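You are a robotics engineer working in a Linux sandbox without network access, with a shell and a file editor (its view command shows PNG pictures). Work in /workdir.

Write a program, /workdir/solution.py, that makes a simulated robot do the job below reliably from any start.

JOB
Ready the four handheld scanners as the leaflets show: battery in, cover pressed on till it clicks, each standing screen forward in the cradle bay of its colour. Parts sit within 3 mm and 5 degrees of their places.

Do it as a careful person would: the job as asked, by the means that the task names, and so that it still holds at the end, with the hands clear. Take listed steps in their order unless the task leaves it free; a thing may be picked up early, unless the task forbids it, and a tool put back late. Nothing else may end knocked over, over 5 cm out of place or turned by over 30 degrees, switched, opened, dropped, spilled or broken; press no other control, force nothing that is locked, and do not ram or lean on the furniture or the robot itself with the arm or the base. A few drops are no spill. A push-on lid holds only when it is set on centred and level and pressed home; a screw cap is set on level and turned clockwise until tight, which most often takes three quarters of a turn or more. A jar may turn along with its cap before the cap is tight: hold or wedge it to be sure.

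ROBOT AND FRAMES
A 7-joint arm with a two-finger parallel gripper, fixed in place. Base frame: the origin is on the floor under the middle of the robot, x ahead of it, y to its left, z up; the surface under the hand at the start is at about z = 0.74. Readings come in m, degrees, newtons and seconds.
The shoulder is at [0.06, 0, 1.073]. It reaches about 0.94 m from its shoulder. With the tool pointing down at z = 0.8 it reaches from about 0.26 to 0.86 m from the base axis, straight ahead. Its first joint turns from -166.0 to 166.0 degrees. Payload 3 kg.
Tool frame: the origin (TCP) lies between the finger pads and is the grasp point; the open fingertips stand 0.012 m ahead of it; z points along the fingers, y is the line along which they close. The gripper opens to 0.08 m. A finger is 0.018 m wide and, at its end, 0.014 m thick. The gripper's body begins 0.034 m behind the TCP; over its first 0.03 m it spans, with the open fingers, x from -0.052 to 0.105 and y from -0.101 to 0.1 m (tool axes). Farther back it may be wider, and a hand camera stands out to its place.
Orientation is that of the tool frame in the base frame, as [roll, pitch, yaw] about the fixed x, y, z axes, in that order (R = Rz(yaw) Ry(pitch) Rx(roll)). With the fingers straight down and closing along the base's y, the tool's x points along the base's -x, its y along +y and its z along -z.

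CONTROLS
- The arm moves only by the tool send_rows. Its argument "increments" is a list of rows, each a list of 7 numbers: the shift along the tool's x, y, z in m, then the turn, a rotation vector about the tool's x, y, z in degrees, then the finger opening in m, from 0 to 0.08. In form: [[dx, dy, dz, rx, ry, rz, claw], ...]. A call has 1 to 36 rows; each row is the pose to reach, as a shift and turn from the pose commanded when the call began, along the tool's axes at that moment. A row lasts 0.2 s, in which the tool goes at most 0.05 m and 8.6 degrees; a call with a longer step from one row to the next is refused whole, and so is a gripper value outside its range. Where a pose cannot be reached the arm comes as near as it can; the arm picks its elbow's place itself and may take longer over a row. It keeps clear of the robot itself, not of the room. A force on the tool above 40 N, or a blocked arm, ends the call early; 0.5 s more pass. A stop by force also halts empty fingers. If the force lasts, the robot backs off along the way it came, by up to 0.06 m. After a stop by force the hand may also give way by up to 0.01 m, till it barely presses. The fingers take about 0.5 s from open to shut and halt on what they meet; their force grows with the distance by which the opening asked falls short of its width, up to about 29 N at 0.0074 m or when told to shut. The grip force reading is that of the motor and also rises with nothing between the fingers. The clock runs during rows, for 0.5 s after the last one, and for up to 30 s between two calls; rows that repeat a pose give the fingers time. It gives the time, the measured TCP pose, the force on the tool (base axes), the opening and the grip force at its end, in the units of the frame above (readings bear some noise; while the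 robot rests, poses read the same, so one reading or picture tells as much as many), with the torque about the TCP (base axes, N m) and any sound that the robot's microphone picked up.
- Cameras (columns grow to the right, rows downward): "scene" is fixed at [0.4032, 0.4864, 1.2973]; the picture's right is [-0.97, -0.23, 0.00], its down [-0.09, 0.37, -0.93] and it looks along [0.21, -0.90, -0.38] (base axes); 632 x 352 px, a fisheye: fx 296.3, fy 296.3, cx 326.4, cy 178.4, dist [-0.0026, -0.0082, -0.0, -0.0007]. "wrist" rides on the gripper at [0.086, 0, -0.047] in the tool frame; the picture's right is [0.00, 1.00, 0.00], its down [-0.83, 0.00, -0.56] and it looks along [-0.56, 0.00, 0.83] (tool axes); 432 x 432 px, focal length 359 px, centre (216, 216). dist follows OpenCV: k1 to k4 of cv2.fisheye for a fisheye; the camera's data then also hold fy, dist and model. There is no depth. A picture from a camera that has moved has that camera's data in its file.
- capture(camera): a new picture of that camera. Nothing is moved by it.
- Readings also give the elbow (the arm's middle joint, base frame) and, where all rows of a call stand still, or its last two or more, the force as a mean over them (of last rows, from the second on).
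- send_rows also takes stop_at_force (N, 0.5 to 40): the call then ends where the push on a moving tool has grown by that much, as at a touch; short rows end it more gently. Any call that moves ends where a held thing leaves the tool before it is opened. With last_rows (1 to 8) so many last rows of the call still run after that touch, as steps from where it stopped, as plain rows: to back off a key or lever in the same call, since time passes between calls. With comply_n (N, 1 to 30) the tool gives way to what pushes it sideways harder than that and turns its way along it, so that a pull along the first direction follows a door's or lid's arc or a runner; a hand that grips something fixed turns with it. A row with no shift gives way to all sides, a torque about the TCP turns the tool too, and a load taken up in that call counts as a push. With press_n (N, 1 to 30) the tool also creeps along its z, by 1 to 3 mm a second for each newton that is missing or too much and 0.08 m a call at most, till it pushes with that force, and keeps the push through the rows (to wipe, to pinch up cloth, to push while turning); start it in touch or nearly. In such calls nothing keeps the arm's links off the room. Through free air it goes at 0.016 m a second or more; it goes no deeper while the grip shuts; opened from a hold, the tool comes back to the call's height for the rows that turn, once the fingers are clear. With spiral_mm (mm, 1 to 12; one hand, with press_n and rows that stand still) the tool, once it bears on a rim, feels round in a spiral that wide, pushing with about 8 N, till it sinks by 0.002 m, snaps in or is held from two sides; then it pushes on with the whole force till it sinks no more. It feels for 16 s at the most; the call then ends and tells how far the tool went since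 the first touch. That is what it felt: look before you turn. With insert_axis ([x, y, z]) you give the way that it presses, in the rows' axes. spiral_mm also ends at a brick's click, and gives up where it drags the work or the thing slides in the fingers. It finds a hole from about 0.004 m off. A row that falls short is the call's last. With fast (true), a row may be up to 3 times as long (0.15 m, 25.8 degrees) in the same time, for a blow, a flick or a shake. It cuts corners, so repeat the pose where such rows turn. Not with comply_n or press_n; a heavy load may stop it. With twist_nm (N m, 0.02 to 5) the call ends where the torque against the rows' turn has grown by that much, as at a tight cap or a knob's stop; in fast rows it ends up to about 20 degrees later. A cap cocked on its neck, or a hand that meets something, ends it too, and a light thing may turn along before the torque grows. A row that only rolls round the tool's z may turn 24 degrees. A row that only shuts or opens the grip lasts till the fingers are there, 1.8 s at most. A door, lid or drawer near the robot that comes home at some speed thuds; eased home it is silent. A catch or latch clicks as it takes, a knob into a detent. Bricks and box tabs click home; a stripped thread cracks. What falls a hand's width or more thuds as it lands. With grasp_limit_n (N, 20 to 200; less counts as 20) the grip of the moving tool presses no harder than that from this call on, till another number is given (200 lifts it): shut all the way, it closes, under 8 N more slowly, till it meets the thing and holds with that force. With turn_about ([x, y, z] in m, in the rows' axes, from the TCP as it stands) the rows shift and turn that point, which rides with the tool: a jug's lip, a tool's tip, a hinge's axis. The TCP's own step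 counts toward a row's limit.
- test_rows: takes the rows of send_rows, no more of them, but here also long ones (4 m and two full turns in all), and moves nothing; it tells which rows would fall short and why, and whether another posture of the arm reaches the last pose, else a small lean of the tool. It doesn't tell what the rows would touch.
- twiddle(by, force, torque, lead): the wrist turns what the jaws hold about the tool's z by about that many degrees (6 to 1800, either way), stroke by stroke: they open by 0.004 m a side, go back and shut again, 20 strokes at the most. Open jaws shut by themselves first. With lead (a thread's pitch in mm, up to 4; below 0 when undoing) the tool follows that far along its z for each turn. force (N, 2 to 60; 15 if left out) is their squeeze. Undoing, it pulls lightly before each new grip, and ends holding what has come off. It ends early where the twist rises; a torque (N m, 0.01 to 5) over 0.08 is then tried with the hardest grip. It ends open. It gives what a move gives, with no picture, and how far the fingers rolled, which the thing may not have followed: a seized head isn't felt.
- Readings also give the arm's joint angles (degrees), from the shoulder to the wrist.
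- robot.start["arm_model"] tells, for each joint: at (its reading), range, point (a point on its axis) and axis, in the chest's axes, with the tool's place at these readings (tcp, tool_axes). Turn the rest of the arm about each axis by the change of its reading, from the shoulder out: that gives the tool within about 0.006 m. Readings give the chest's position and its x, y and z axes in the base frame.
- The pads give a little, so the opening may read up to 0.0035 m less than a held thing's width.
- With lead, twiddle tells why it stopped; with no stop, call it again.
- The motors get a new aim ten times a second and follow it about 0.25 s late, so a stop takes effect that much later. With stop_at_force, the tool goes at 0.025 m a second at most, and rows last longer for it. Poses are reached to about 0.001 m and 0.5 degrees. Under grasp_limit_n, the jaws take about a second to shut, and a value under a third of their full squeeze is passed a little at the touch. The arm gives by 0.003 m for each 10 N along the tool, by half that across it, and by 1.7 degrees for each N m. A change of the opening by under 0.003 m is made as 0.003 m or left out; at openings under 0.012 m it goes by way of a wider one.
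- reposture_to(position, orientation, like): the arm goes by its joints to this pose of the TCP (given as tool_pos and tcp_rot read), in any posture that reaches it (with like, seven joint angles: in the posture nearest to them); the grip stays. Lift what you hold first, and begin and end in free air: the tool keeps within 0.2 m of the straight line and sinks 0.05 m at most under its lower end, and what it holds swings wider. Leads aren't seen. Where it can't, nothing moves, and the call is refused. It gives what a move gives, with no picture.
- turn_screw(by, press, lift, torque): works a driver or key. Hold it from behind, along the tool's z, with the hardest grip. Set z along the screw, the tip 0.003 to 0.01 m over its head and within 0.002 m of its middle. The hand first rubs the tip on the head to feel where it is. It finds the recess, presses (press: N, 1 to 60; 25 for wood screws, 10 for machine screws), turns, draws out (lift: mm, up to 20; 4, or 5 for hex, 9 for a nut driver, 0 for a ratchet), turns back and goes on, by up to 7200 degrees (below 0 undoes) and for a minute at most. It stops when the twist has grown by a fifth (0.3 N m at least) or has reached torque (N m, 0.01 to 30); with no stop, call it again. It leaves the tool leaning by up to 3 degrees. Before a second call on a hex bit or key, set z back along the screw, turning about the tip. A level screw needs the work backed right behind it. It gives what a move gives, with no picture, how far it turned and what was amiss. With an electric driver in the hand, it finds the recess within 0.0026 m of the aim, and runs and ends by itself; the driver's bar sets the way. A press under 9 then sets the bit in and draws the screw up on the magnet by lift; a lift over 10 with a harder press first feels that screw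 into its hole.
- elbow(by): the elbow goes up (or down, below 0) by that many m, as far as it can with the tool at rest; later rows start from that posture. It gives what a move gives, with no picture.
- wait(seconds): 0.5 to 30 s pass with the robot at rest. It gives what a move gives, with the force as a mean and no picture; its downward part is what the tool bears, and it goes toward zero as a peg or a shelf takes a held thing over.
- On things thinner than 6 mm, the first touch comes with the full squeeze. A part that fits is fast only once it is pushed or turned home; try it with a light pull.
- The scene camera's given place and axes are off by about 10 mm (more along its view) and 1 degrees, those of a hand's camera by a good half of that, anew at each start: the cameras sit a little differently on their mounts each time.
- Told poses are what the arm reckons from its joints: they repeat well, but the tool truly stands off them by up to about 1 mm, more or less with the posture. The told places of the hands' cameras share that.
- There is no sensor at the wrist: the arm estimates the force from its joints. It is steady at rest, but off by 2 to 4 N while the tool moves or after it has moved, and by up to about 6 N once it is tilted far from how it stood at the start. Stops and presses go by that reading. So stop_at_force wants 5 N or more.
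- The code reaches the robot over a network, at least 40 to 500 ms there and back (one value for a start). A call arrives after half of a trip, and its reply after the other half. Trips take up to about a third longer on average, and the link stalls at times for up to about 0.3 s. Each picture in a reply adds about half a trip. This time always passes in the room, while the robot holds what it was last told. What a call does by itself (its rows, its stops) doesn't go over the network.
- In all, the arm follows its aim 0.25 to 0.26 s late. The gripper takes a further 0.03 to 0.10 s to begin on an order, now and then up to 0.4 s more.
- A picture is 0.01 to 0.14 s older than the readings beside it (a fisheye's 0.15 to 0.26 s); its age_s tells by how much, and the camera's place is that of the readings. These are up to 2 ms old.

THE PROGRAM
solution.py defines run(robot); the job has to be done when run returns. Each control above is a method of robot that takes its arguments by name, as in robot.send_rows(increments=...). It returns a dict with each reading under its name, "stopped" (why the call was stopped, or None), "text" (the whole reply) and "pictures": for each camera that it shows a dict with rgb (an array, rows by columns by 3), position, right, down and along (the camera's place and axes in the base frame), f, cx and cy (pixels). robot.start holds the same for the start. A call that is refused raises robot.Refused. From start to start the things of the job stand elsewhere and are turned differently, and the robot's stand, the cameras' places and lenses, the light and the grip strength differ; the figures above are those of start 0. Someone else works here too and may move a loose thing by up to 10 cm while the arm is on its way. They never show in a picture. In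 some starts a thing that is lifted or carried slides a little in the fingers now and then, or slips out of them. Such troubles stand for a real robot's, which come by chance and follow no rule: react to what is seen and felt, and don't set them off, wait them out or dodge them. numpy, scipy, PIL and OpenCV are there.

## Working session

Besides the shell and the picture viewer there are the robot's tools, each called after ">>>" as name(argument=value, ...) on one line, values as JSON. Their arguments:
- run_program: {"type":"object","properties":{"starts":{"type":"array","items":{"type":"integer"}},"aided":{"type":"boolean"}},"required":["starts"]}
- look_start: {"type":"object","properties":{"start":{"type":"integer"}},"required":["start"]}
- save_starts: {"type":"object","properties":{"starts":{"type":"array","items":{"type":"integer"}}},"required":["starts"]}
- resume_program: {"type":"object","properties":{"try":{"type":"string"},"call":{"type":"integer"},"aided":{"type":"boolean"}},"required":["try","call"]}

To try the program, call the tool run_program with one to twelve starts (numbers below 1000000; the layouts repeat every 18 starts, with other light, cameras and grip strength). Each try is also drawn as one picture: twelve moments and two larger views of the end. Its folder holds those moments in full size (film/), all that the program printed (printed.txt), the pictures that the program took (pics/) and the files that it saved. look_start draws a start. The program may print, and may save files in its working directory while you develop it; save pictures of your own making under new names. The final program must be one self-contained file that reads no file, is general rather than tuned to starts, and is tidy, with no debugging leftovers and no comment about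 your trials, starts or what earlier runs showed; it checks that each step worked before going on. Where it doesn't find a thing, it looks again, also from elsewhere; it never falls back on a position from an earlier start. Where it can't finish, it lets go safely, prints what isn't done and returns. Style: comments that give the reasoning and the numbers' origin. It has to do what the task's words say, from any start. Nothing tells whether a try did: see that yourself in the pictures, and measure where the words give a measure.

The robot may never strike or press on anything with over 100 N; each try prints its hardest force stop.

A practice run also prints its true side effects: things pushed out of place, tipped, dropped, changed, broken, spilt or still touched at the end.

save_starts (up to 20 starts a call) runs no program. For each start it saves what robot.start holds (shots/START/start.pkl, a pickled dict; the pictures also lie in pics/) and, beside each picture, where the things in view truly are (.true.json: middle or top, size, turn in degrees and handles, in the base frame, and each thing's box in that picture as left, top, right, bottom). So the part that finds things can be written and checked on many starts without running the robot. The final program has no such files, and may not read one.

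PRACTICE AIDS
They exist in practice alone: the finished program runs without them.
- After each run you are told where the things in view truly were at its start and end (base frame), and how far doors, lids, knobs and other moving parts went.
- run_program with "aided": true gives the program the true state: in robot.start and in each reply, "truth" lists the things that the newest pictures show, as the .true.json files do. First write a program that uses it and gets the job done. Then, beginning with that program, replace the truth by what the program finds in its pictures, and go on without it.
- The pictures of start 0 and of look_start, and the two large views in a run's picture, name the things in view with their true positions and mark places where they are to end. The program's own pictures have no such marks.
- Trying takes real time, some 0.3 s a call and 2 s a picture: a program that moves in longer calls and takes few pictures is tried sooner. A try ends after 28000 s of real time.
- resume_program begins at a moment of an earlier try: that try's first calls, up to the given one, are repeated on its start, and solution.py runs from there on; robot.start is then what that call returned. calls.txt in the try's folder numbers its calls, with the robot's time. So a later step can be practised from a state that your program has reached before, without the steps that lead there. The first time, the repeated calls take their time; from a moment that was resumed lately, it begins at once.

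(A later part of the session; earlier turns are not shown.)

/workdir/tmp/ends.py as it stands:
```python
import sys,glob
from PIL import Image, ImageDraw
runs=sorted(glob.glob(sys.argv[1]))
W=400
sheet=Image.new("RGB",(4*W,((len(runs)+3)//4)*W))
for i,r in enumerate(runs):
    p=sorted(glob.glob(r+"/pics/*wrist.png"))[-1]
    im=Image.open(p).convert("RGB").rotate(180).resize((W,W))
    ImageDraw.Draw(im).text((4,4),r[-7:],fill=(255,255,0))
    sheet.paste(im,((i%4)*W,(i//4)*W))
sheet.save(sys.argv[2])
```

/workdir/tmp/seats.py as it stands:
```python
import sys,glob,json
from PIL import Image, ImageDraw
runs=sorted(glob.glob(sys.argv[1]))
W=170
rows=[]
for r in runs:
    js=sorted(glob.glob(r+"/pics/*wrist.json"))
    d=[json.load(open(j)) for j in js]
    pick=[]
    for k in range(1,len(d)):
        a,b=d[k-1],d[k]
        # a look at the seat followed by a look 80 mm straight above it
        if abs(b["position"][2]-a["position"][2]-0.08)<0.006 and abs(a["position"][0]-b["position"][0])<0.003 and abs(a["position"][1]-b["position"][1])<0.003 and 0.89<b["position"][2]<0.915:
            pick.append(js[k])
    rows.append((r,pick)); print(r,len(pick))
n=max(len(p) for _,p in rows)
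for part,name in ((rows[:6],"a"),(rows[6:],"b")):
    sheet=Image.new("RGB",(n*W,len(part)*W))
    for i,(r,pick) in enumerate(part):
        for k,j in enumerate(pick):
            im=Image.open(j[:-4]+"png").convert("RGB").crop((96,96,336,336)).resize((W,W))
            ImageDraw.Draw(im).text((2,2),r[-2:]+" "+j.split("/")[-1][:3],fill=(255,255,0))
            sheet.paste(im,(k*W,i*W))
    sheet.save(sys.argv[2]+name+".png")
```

View /workdir/tmp/seats037a.png

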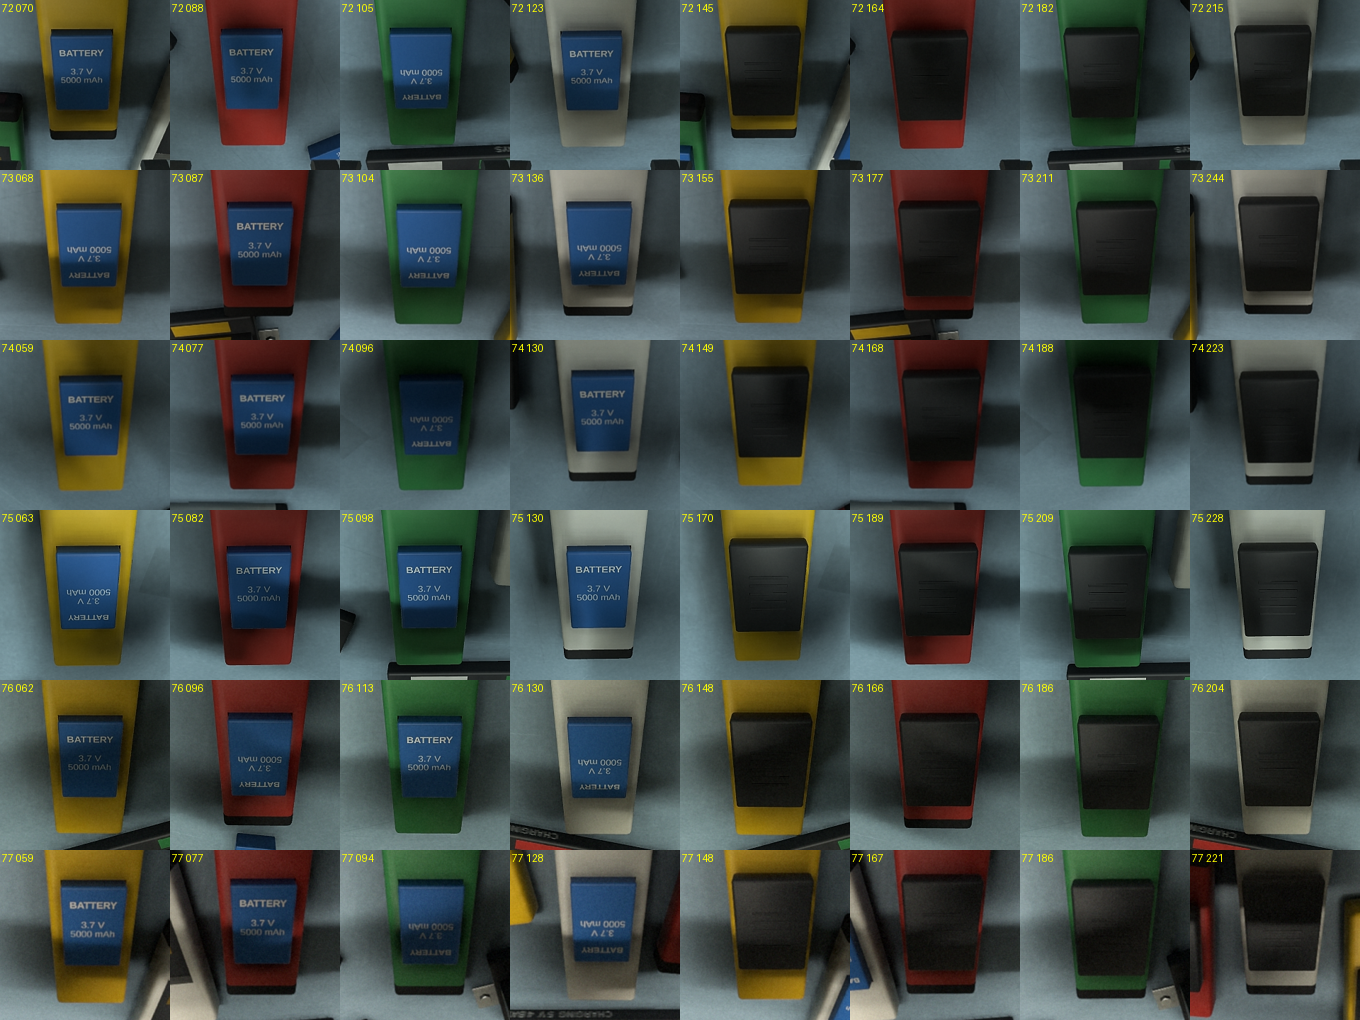

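View /workdir/tmp/seats037b.png

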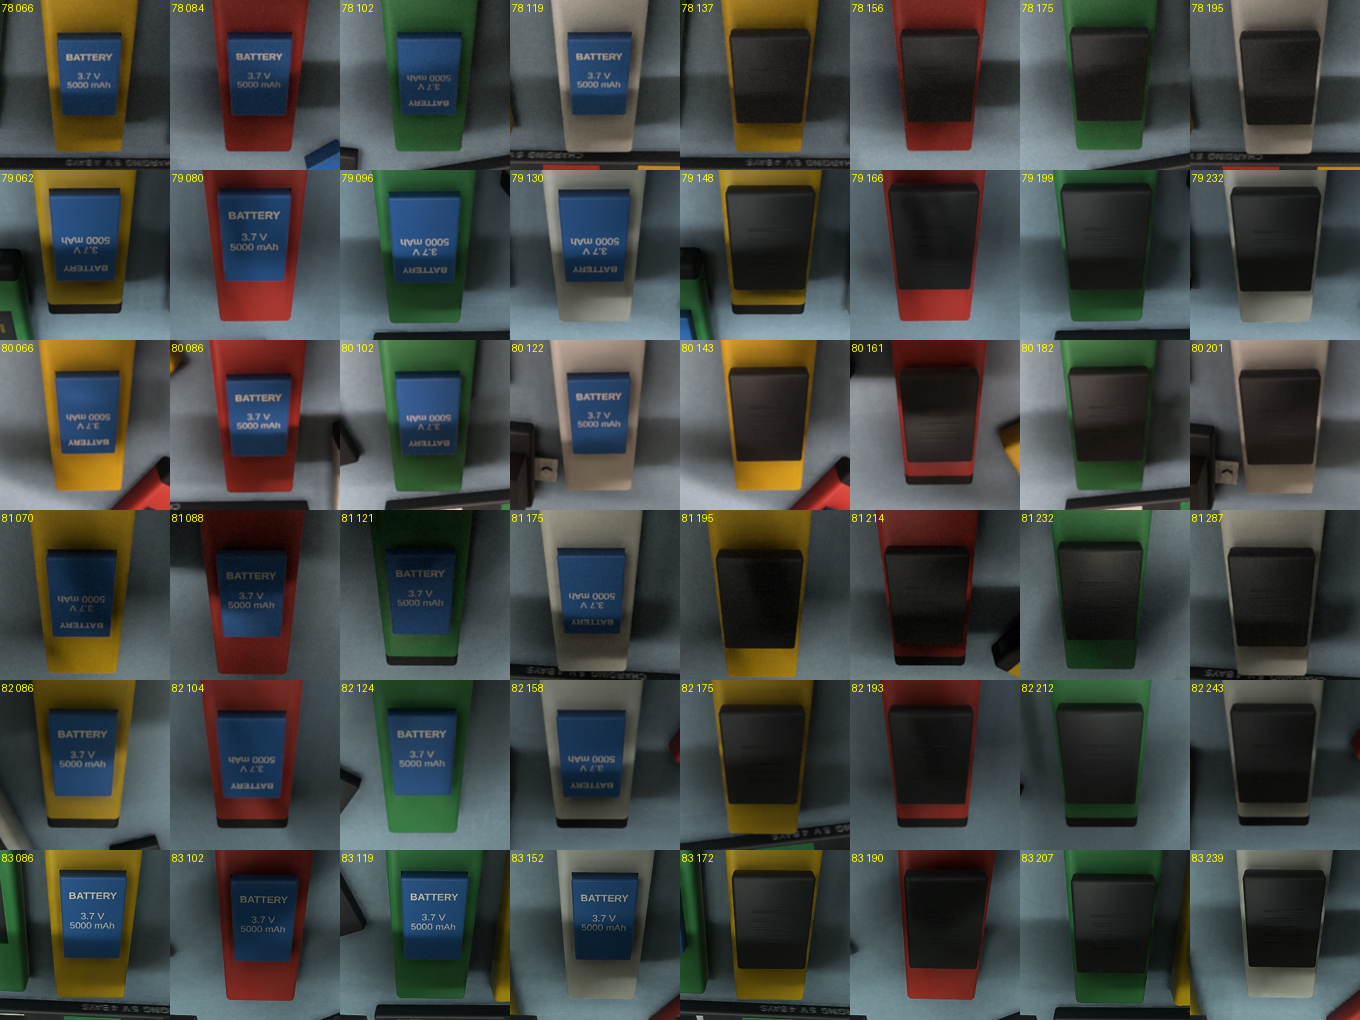

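```bash
cd /workdir && cat > tmp/tail.py <<'E'
import sys,glob,json
from PIL import Image, ImageDraw
r=sys.argv[1]; n=int(sys.argv[2])
ps=sorted(glob.glob(r+"/pics/*wrist.png"))[-n:]
W=300; C=5
sheet=Image.new("RGB",(C*W,((n+C-1)//C)*W))
for i,p in enumerate(ps):
    im=Image.open(p).convert("RGB").resize((W,W))
    ImageDraw.Draw(im).text((4,4),p.split("/")[-1][:3],fill=(255,255,0))
    sheet.paste(im,((i%C)*W,(i//C)*W))
sheet.save(sys.argv[3])
E
python3 tmp/tail.py runs/037_start75 15 tmp/t75.png; python3 tmp/tail.py runs/037_start79 15 tmp/t79.png; grep -h "made out" runs/0[23][0-9]_*/printed.txt | sort | uniq -c; grep -l "made out" runs/0[23][0-9]_*/printed.txt
```

```text
      3 Setback: the white scanner cannot be made out in the fingers.
runs/024_start20/printed.txt
runs/037_start75/printed.txt
runs/037_start79/printed.txt
```

View /workdir/tmp/t75.png

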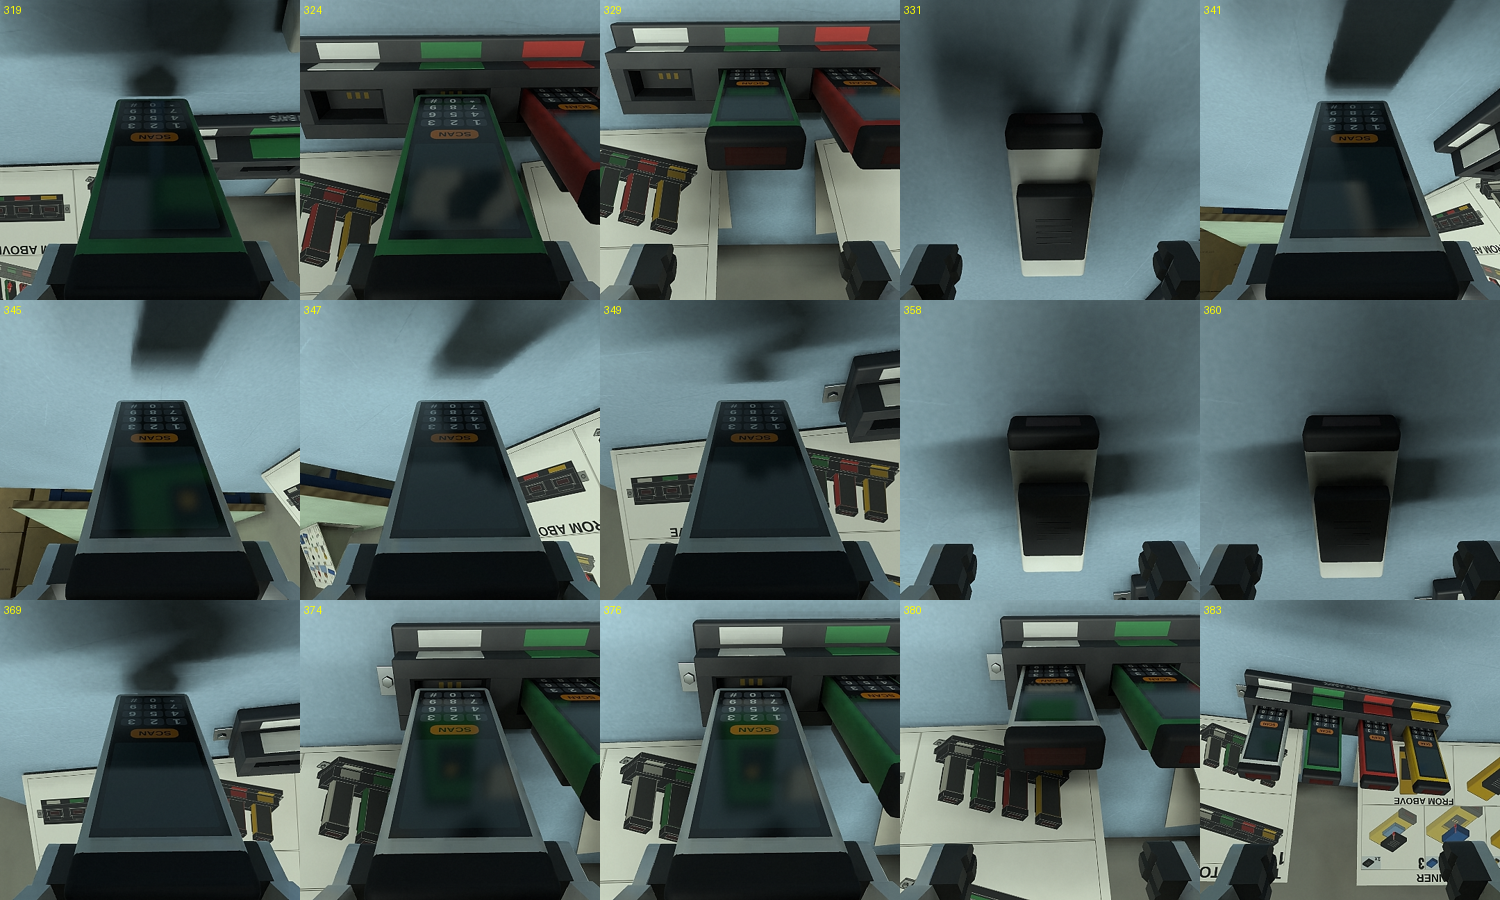

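View /workdir/tmp/t79.png

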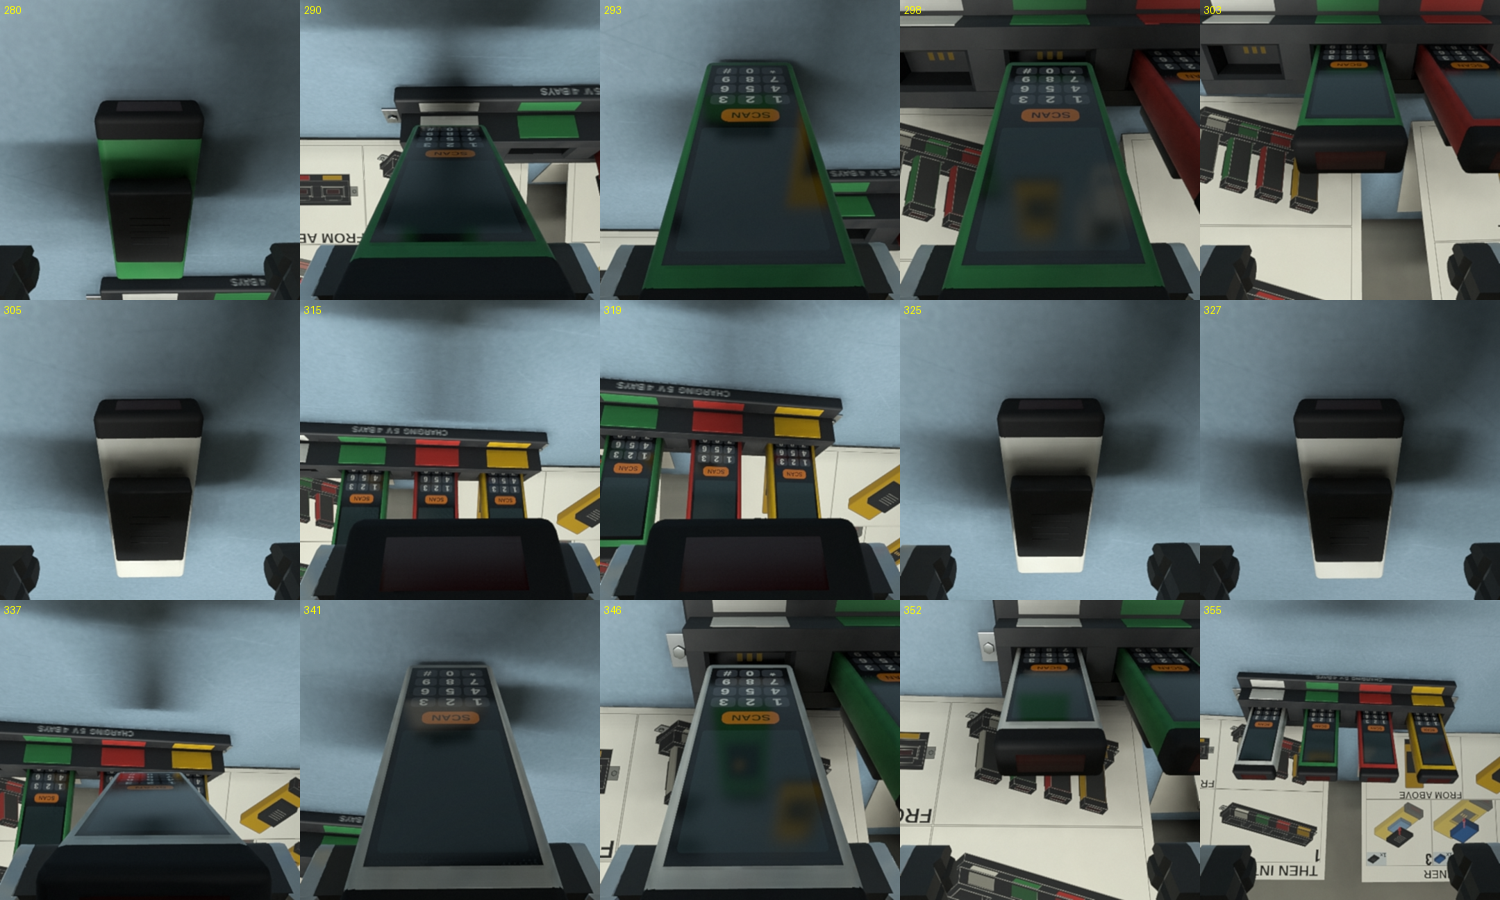

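>>> run_program(starts=[84,85,86,87,88,89,90,91,92,93,94,95])

```text
start 84: the program ran to its end; ended at 633 s after 330 calls; force stops 0; side effects: none; picture: runs/038_start84/film.png
truly, at the start (base frame, m): yellow handheld scanner middle [0.534, 0.012, 0.752], turned -97.0 degrees; blue battery middle [0.677, 0.298, 0.748], turned -150.0 degrees; red handheld scanner middle [0.625, 0.179, 0.752], turned 89.0 degrees; blue battery middle [0.562, 0.351, 0.748], turned 7.0 degrees; green handheld scanner middle [0.743, -0.188, 0.752], turned 72.0 degrees; blue battery middle [0.64, 0.439, 0.748], turned -160.0 degrees; white handheld scanner middle [0.616, 0.098, 0.752], turned 91.0 degrees; blue battery middle [0.79, 0.343, 0.748], turned 51.0 degrees; black battery cover middle [0.534, -0.344, 0.746], turned -25.0 degrees; black battery cover middle [0.574, -0.237, 0.746], turned -36.0 degrees; black battery cover middle [0.676, -0.335, 0.746], turned -21.0 degrees
truly, at the end (base frame, m): yellow handheld scanner middle [0.781, 0.182, 0.831], turned 90.0 degrees; red handheld scanner middle [0.781, 0.094, 0.831], turned 90.0 degrees; green handheld scanner middle [0.78, 0.006, 0.831], turned 90.0 degrees; white handheld scanner middle [0.78, -0.083, 0.831], turned 90.0 degrees; black battery cover middle [0.798, 0.006, 0.835], turned -90.0 degrees; black battery cover middle [0.799, 0.094, 0.835], turned -90.0 degrees; black battery cover middle [0.799, 0.182, 0.835], turned -90.0 degrees

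start 85: the program ran to its end; ended at 761 s after 443 calls; force stops 0; side effects: none; picture: runs/038_start85/film.png
truly, at the start (base frame, m): yellow handheld scanner middle [0.607, -0.044, 0.752], turned 101.0 degrees; blue battery middle [0.631, 0.214, 0.748], turned 86.0 degrees; red handheld scanner middle [0.604, 0.061, 0.752], turned 78.0 degrees; blue battery middle [0.777, 0.336, 0.748], turned -85.0 degrees; green handheld scanner middle [0.614, -0.157, 0.752], turned 105.0 degrees; blue battery middle [0.771, 0.242, 0.748], turned -34.0 degrees; white handheld scanner middle [0.42, 0.177, 0.752], turned -42.0 degrees; blue battery middle [0.581, 0.391, 0.748], turned 62.0 degrees; black battery cover middle [0.628, -0.313, 0.746], turned -102.0 degrees; black battery cover middle [0.478, -0.287, 0.746], turned 22.0 degrees; black battery cover middle [0.759, -0.264, 0.746], turned 106.0 degrees; black battery cover middle [0.785, -0.379, 0.746], turned -18.0 degrees
truly, at the end (base frame, m): yellow handheld scanner middle [0.78, 0.131, 0.831], turned 90.0 degrees; red handheld scanner middle [0.779, 0.043, 0.831], turned 90.0 degrees; green handheld scanner middle [0.78, -0.044, 0.831], turned 90.0 degrees; white handheld scanner middle [0.78, -0.133, 0.831], turned 90.0 degrees
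Setback: the red scanner is no longer where it was.
Setback: the green scanner is no longer where it was.
Setback: the battery is no longer where it was.
Setback: the cover is no longer where it was.
Setback: the cover is no longer where it was.
Setback: the red scanner does not stand right in its bay.

start 86: the program ran to its end; ended at 518 s after 302 calls; force stops 0; side effects: none; picture: runs/038_start86/film.png
truly, at the start (base frame, m): yellow handheld scanner middle [0.599, 0.031, 0.752], turned 105.0 degrees; blue battery middle [0.744, 0.352, 0.748], turned -104.0 degrees; red handheld scanner middle [0.442, 0.282, 0.752], turned 51.0 degrees; blue battery middle [0.742, 0.474, 0.748], turned 20.0 degrees; green handheld scanner middle [0.423, -0.005, 0.752], turned 73.0 degrees; blue battery middle [0.645, 0.401, 0.748], turned 179.0 degrees; white handheld scanner middle [0.617, 0.257, 0.752], turned 150.0 degrees; blue battery middle [0.515, 0.52, 0.748], turned 106.0 degrees; black battery cover middle [0.445, -0.202, 0.746], turned 107.0 degrees; black battery cover middle [0.533, -0.215, 0.746], turned 11.0 degrees; black battery cover middle [0.639, -0.106, 0.746], turned 91.0 degrees; black battery cover middle [0.67, -0.198, 0.746], turned 135.0 degrees
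truly, at the end (base frame, m): yellow handheld scanner middle [0.781, 0.232, 0.831], turned 90.0 degrees; red handheld scanner middle [0.78, 0.144, 0.831], turned 90.0 degrees; green handheld scanner middle [0.78, 0.056, 0.831], turned 90.0 degrees; white handheld scanner middle [0.78, -0.032, 0.831], turned 90.0 degrees; black battery cover middle [0.799, 0.232, 0.835], turned 90.0 degrees

start 87: the program ran to its end; ended at 511 s after 319 calls; force stops 0; side effects: none; picture: runs/038_start87/film.png
truly, at the start (base frame, m): yellow handheld scanner middle [0.602, 0.045, 0.752], turned 90.0 degrees; blue battery middle [0.65, 0.417, 0.748], turned -157.0 degrees; red handheld scanner middle [0.549, 0.277, 0.752], turned -126.0 degrees; blue battery middle [0.679, 0.201, 0.748], turned 180.0 degrees; green handheld scanner middle [0.597, -0.039, 0.752], turned 91.0 degrees; blue battery middle [0.407, 0.328, 0.748], turned -112.0 degrees; white handheld scanner middle [0.558, 0.122, 0.752], turned -87.0 degrees; blue battery middle [0.517, 0.53, 0.748], turned 19.0 degrees; black battery cover middle [0.668, -0.311, 0.746], turned -99.0 degrees; black battery cover middle [0.382, -0.159, 0.746], turned 178.0 degrees; black battery cover middle [0.46, -0.043, 0.746], turned 173.0 degrees; black battery cover middle [0.725, -0.216, 0.746], turned -111.0 degrees
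truly, at the end (base frame, m): yellow handheld scanner middle [0.78, 0.233, 0.831], turned 90.0 degrees; red handheld scanner middle [0.78, 0.144, 0.831], turned 90.0 degrees; green handheld scanner middle [0.78, 0.057, 0.831], turned 90.0 degrees; white handheld scanner middle [0.78, -0.031, 0.831], turned 90.0 degrees; black battery cover middle [0.799, 0.057, 0.835], turned -90.0 degrees; black battery cover middle [0.798, 0.233, 0.835], turned -90.0 degrees

start 88: the program ran to its end; ended at 600 s after 319 calls; force stops 0; side effects: none; picture: runs/038_start88/film.png
truly, at the start (base frame, m): yellow handheld scanner middle [0.521, 0.365, 0.752], turned -51.0 degrees; blue battery middle [0.233, 0.622, 0.748], turned -7.0 degrees; red handheld scanner middle [0.38, 0.605, 0.752], turned 111.0 degrees; blue battery middle [0.305, 0.466, 0.748], turned 166.0 degrees; green handheld scanner middle [0.544, 0.222, 0.752], turned -48.0 degrees; blue battery middle [0.353, 0.728, 0.748], turned -103.0 degrees; white handheld scanner middle [0.436, 0.473, 0.752], turned 133.0 degrees; blue battery middle [0.276, 0.803, 0.748], turned 9.0 degrees; black battery cover middle [0.768, 0.133, 0.746], turned -143.0 degrees; black battery cover middle [0.685, 0.262, 0.746], turned -51.0 degrees; black battery cover middle [0.728, 0.327, 0.746], turned 41.0 degrees; black battery cover middle [0.79, 0.24, 0.746], turned -89.0 degrees
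truly, at the end (base frame, m): yellow handheld scanner middle [0.529, 0.645, 0.831], turned 135.0 degrees; red handheld scanner middle [0.591, 0.583, 0.831], turned 135.0 degrees; green handheld scanner middle [0.653, 0.52, 0.831], turned 135.0 degrees; white handheld scanner middle [0.715, 0.459, 0.831], turned 135.0 degrees
Setback: the battery slipped out of the fingers.

start 89: the program ran to its end; ended at 540 s after 325 calls; force stops 0; side effects: none; picture: runs/038_start89/film.png
truly, at the start (base frame, m): yellow handheld scanner middle [0.628, -0.092, 0.752], turned 94.0 degrees; blue battery middle [0.47, -0.02, 0.748], turned 44.0 degrees; red handheld scanner middle [0.5, 0.166, 0.752], turned -11.0 degrees; blue battery middle [0.403, 0.186, 0.748], turned 178.0 degrees; green handheld scanner middle [0.628, -0.231, 0.752], turned 44.0 degrees; blue battery middle [0.65, 0.141, 0.748], turned -173.0 degrees; white handheld scanner middle [0.625, 0.008, 0.752], turned 85.0 degrees; blue battery middle [0.612, 0.35, 0.748], turned 101.0 degrees; black battery cover middle [0.669, -0.485, 0.746], turned 30.0 degrees; black battery cover middle [0.451, -0.169, 0.746], turned -80.0 degrees; black battery cover middle [0.473, -0.394, 0.746], turned -13.0 degrees; black battery cover middle [0.609, -0.358, 0.746], turned 68.0 degrees
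truly, at the end (base frame, m): yellow handheld scanner middle [0.78, 0.082, 0.831], turned 90.0 degrees; red handheld scanner middle [0.781, -0.006, 0.831], turned 90.0 degrees; green handheld scanner middle [0.781, -0.094, 0.831], turned 90.0 degrees; white handheld scanner middle [0.78, -0.183, 0.831], turned 90.0 degrees; black battery cover middle [0.799, -0.183, 0.835], turned 90.0 degrees
Setback: the fingers did not get the battery.
Setback: the red scanner slipped out of the fingers.

start 90: the program ran to its end; ended at 685 s after 332 calls; force stops 0; side effects: none; picture: runs/038_start90/film.png
truly, at the start (base frame, m): yellow handheld scanner middle [0.513, 0.063, 0.752], turned -88.0 degrees; red handheld scanner middle [0.69, 0.319, 0.752], turned 150.0 degrees; blue battery middle [0.664, 0.45, 0.748], turned 92.0 degrees; green handheld scanner middle [0.628, -0.019, 0.752], turned 87.0 degrees; blue battery middle [0.47, 0.343, 0.748], turned 150.0 degrees; white handheld scanner middle [0.586, 0.151, 0.752], turned 84.0 degrees; blue battery middle [0.573, 0.396, 0.748], turned 175.0 degrees; black battery cover middle [0.429, -0.211, 0.746], turned 28.0 degrees; black battery cover middle [0.609, -0.22, 0.746], turned -104.0 degrees; black battery cover middle [0.557, -0.125, 0.746], turned -132.0 degrees; black battery cover middle [0.768, -0.279, 0.746], turned -38.0 degrees
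truly, at the end (base frame, m): yellow handheld scanner middle [0.78, 0.232, 0.831], turned 90.0 degrees; red handheld scanner middle [0.78, 0.144, 0.831], turned 90.0 degrees; green handheld scanner middle [0.781, 0.056, 0.831], turned 90.0 degrees; white handheld scanner middle [0.78, -0.032, 0.831], turned 90.0 degrees; black battery cover middle [0.799, 0.232, 0.835], turned -90.0 degrees; black battery cover middle [0.799, 0.056, 0.835], turned -90.0 degrees; black battery cover middle [0.798, 0.144, 0.835], turned -90.0 degrees; black battery cover middle [0.799, -0.032, 0.835], turned -90.0 degrees
Setback: the cover slipped out of the fingers.
Setback: the yellow scanner slipped out of the fingers.

start 91: the program ran to its end; ended at 784 s after 371 calls; force stops 0; side effects: none; picture: runs/038_start91/film.png
truly, at the start (base frame, m): yellow handheld scanner middle [0.593, -0.097, 0.752], turned 91.0 degrees; blue battery middle [0.479, 0.349, 0.748], turned -165.0 degrees; red handheld scanner middle [0.65, 0.147, 0.752], turned -98.0 degrees; blue battery middle [0.473, 0.1, 0.748], turned 12.0 degrees; green handheld scanner middle [0.567, -0.213, 0.752], turned 103.0 degrees; blue battery middle [0.795, 0.23, 0.748], turned -29.0 degrees; white handheld scanner middle [0.53, -0.009, 0.752], turned -81.0 degrees; blue battery middle [0.626, 0.383, 0.748], turned -124.0 degrees; black battery cover middle [0.592, -0.48, 0.746], turned 96.0 degrees; black battery cover middle [0.533, -0.371, 0.746], turned -6.0 degrees; black battery cover middle [0.731, -0.318, 0.746], turned -152.0 degrees; black battery cover middle [0.715, -0.501, 0.746], turned -47.0 degrees
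truly, at the end (base frame, m): yellow handheld scanner middle [0.781, 0.081, 0.831], turned 90.0 degrees; red handheld scanner middle [0.781, -0.007, 0.831], turned 90.0 degrees; green handheld scanner middle [0.78, -0.093, 0.831], turned 90.0 degrees; white handheld scanner middle [0.781, -0.181, 0.831], turned 90.0 degrees; black battery cover middle [0.799, -0.007, 0.835], turned -90.0 degrees; black battery cover middle [0.799, 0.081, 0.835], turned 90.0 degrees; black battery cover middle [0.799, -0.093, 0.835], turned -90.0 degrees; black battery cover middle [0.799, -0.181, 0.835], turned 90.0 degrees
Setback: the battery slipped out of the fingers.
Setback: the battery has slid in the fingers.
Setback: the cover slipped out of the fingers.

start 92: the program ran to its end; ended at 495 s after 287 calls; force stops 0; side effects: none; picture: runs/038_start92/film.png
truly, at the start (base frame, m): yellow handheld scanner middle [0.327, 0.386, 0.752], turned -168.0 degrees; blue battery middle [0.126, 0.795, 0.748], turned 146.0 degrees; red handheld scanner middle [0.236, 0.565, 0.752], turned 146.0 degrees; blue battery middle [0.059, 0.701, 0.748], turned -145.0 degrees; green handheld scanner middle [0.455, 0.229, 0.752], turned 93.0 degrees; blue battery middle [0.193, 0.686, 0.748], turned -146.0 degrees; white handheld scanner middle [0.36, 0.658, 0.752], turned 54.0 degrees; blue battery middle [0.214, 0.765, 0.748], turned 69.0 degrees; black battery cover middle [0.657, 0.374, 0.746], turned 133.0 degrees; black battery cover middle [0.745, 0.207, 0.746], turned 129.0 degrees; black battery cover middle [0.567, 0.471, 0.746], turned 26.0 degrees; black battery cover middle [0.732, 0.33, 0.746], turned 74.0 degrees
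truly, at the end (base frame, m): yellow handheld scanner middle [0.458, 0.716, 0.831], turned 135.0 degrees; red handheld scanner middle [0.521, 0.654, 0.831], turned 135.0 degrees; green handheld scanner middle [0.583, 0.591, 0.831], turned 135.0 degrees; white handheld scanner middle [0.644, 0.529, 0.831], turned 135.0 degrees; black battery cover middle [0.471, 0.729, 0.835], turned 135.0 degrees; black battery cover middle [0.534, 0.667, 0.835], turned 135.0 degrees; black battery cover middle [0.657, 0.543, 0.835], turned 135.0 degrees; black battery cover middle [0.596, 0.605, 0.835], turned 135.0 degrees

start 93: the program ran to its end; ended at 513 s after 301 calls; force stops 0; side effects: none; picture: runs/038_start93/film.png
truly, at the start (base frame, m): yellow handheld scanner middle [0.468, -0.126, 0.752], turned -167.0 degrees; blue battery middle [0.728, 0.393, 0.748], turned -173.0 degrees; red handheld scanner middle [0.449, 0.383, 0.752], turned 112.0 degrees; blue battery middle [0.715, 0.523, 0.748], turned 150.0 degrees; green handheld scanner middle [0.636, 0.008, 0.752], turned 90.0 degrees; blue battery middle [0.513, 0.521, 0.748], turned 179.0 degrees; white handheld scanner middle [0.608, 0.127, 0.752], turned -2.0 degrees; blue battery middle [0.566, 0.336, 0.748], turned 1.0 degrees; black battery cover middle [0.679, -0.092, 0.746], turned 153.0 degrees; black battery cover middle [0.686, -0.288, 0.746], turned 13.0 degrees; black battery cover middle [0.503, 0.046, 0.746], turned 136.0 degrees; black battery cover middle [0.775, -0.167, 0.746], turned -91.0 degrees
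truly, at the end (base frame, m): yellow handheld scanner middle [0.78, 0.282, 0.831], turned 90.0 degrees; red handheld scanner middle [0.78, 0.194, 0.831], turned 90.0 degrees; green handheld scanner middle [0.781, 0.106, 0.831], turned 90.0 degrees; white handheld scanner middle [0.78, 0.018, 0.831], turned 90.0 degrees; black battery cover middle [0.799, 0.282, 0.835], turned 90.0 degrees; black battery cover middle [0.799, 0.018, 0.835], turned 90.0 degrees

start 94: the program ran to its end; ended at 505 s after 288 calls; force stops 1, the hardest at 40 N; side effects: none; picture: runs/038_start94/film.png
truly, at the start (base frame, m): yellow handheld scanner middle [0.543, 0.414, 0.752], turned 112.0 degrees; blue battery middle [0.346, 0.575, 0.748], turned -80.0 degrees; red handheld scanner middle [0.38, 0.738, 0.752], turned -25.0 degrees; blue battery middle [0.288, 0.423, 0.748], turned 160.0 degrees; green handheld scanner middle [0.713, 0.323, 0.752], turned 124.0 degrees; blue battery middle [0.252, 0.654, 0.748], turned 156.0 degrees; white handheld scanner middle [0.433, 0.524, 0.752], turned 151.0 degrees; blue battery middle [0.167, 0.725, 0.748], turned 19.0 degrees; black battery cover middle [0.421, 0.234, 0.746], turned 88.0 degrees; black battery cover middle [0.646, 0.21, 0.746], turned 45.0 degrees; black battery cover middle [0.372, 0.326, 0.746], turned 45.0 degrees; black battery cover middle [0.816, 0.16, 0.746], turned 56.0 degrees
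truly, at the end (base frame, m): yellow handheld scanner middle [0.493, 0.681, 0.831], turned 135.0 degrees; red handheld scanner middle [0.556, 0.618, 0.831], turned 135.0 degrees; green handheld scanner middle [0.618, 0.557, 0.831], turned 135.0 degrees; white handheld scanner middle [0.68, 0.494, 0.831], turned 135.0 degrees; black battery cover middle [0.507, 0.694, 0.835], turned 135.0 degrees
Setback: the battery slipped out of the fingers.
Setback: the fingers did not get the cover.

start 95: the program ran to its end; ended at 530 s after 322 calls; force stops 0; side effects: none; picture: runs/038_start95/film.png
truly, at the start (base frame, m): yellow handheld scanner middle [0.416, 0.431, 0.752], turned 143.0 degrees; blue battery middle [0.251, 0.611, 0.748], turned 151.0 degrees; red handheld scanner middle [0.332, 0.577, 0.752], turned -52.0 degrees; blue battery middle [0.088, 0.685, 0.748], turned -177.0 degrees; green handheld scanner middle [0.62, 0.398, 0.752], turned -64.0 degrees; blue battery middle [0.217, 0.818, 0.748], turned 85.0 degrees; white handheld scanner middle [0.407, 0.54, 0.752], turned 135.0 degrees; blue battery middle [0.311, 0.706, 0.748], turned -34.0 degrees; black battery cover middle [0.713, 0.318, 0.746], turned 54.0 degrees; black battery cover middle [0.799, 0.244, 0.746], turned 133.0 degrees; black battery cover middle [0.805, 0.394, 0.746], turned -130.0 degrees; black battery cover middle [0.618, 0.129, 0.746], turned -15.0 degrees
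truly, at the end (base frame, m): yellow handheld scanner middle [0.457, 0.716, 0.831], turned 135.0 degrees; red handheld scanner middle [0.52, 0.653, 0.831], turned 135.0 degrees; green handheld scanner middle [0.583, 0.591, 0.831], turned 135.0 degrees; white handheld scanner middle [0.645, 0.528, 0.831], turned 135.0 degrees; black battery cover middle [0.658, 0.541, 0.835], turned -45.0 degrees; black battery cover middle [0.47, 0.729, 0.835], turned -45.0 degrees
```

```bash
cd /workdir && python3 tmp/ends.py 'runs/038_*' tmp/ends038.png && python3 tmp/seats.py 'runs/038_*' tmp/seats038; grep -n -i "stop\|force" runs/038_start94/calls.txt | head; cat runs/038_start94/printed.txt; cat runs/038_start85/printed.txt
```

```text
runs/038_start84 8
runs/038_start85 8
runs/038_start86 8
runs/038_start87 8
runs/038_start88 8
runs/038_start89 8
runs/038_start90 8
runs/038_start91 8
runs/038_start92 8
runs/038_start93 8
runs/038_start94 8
runs/038_start95 8
Setback: the battery slipped out of the fingers.
Setback: the fingers did not get the cover.
Setback: the red scanner is no longer where it was.
Setback: the green scanner is no longer where it was.
Setback: the battery is no longer where it was.
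Setback: the cover is no longer where it was.
Setback: the cover is no longer where it was.
Setback: the red scanner does not stand right in its bay.
```

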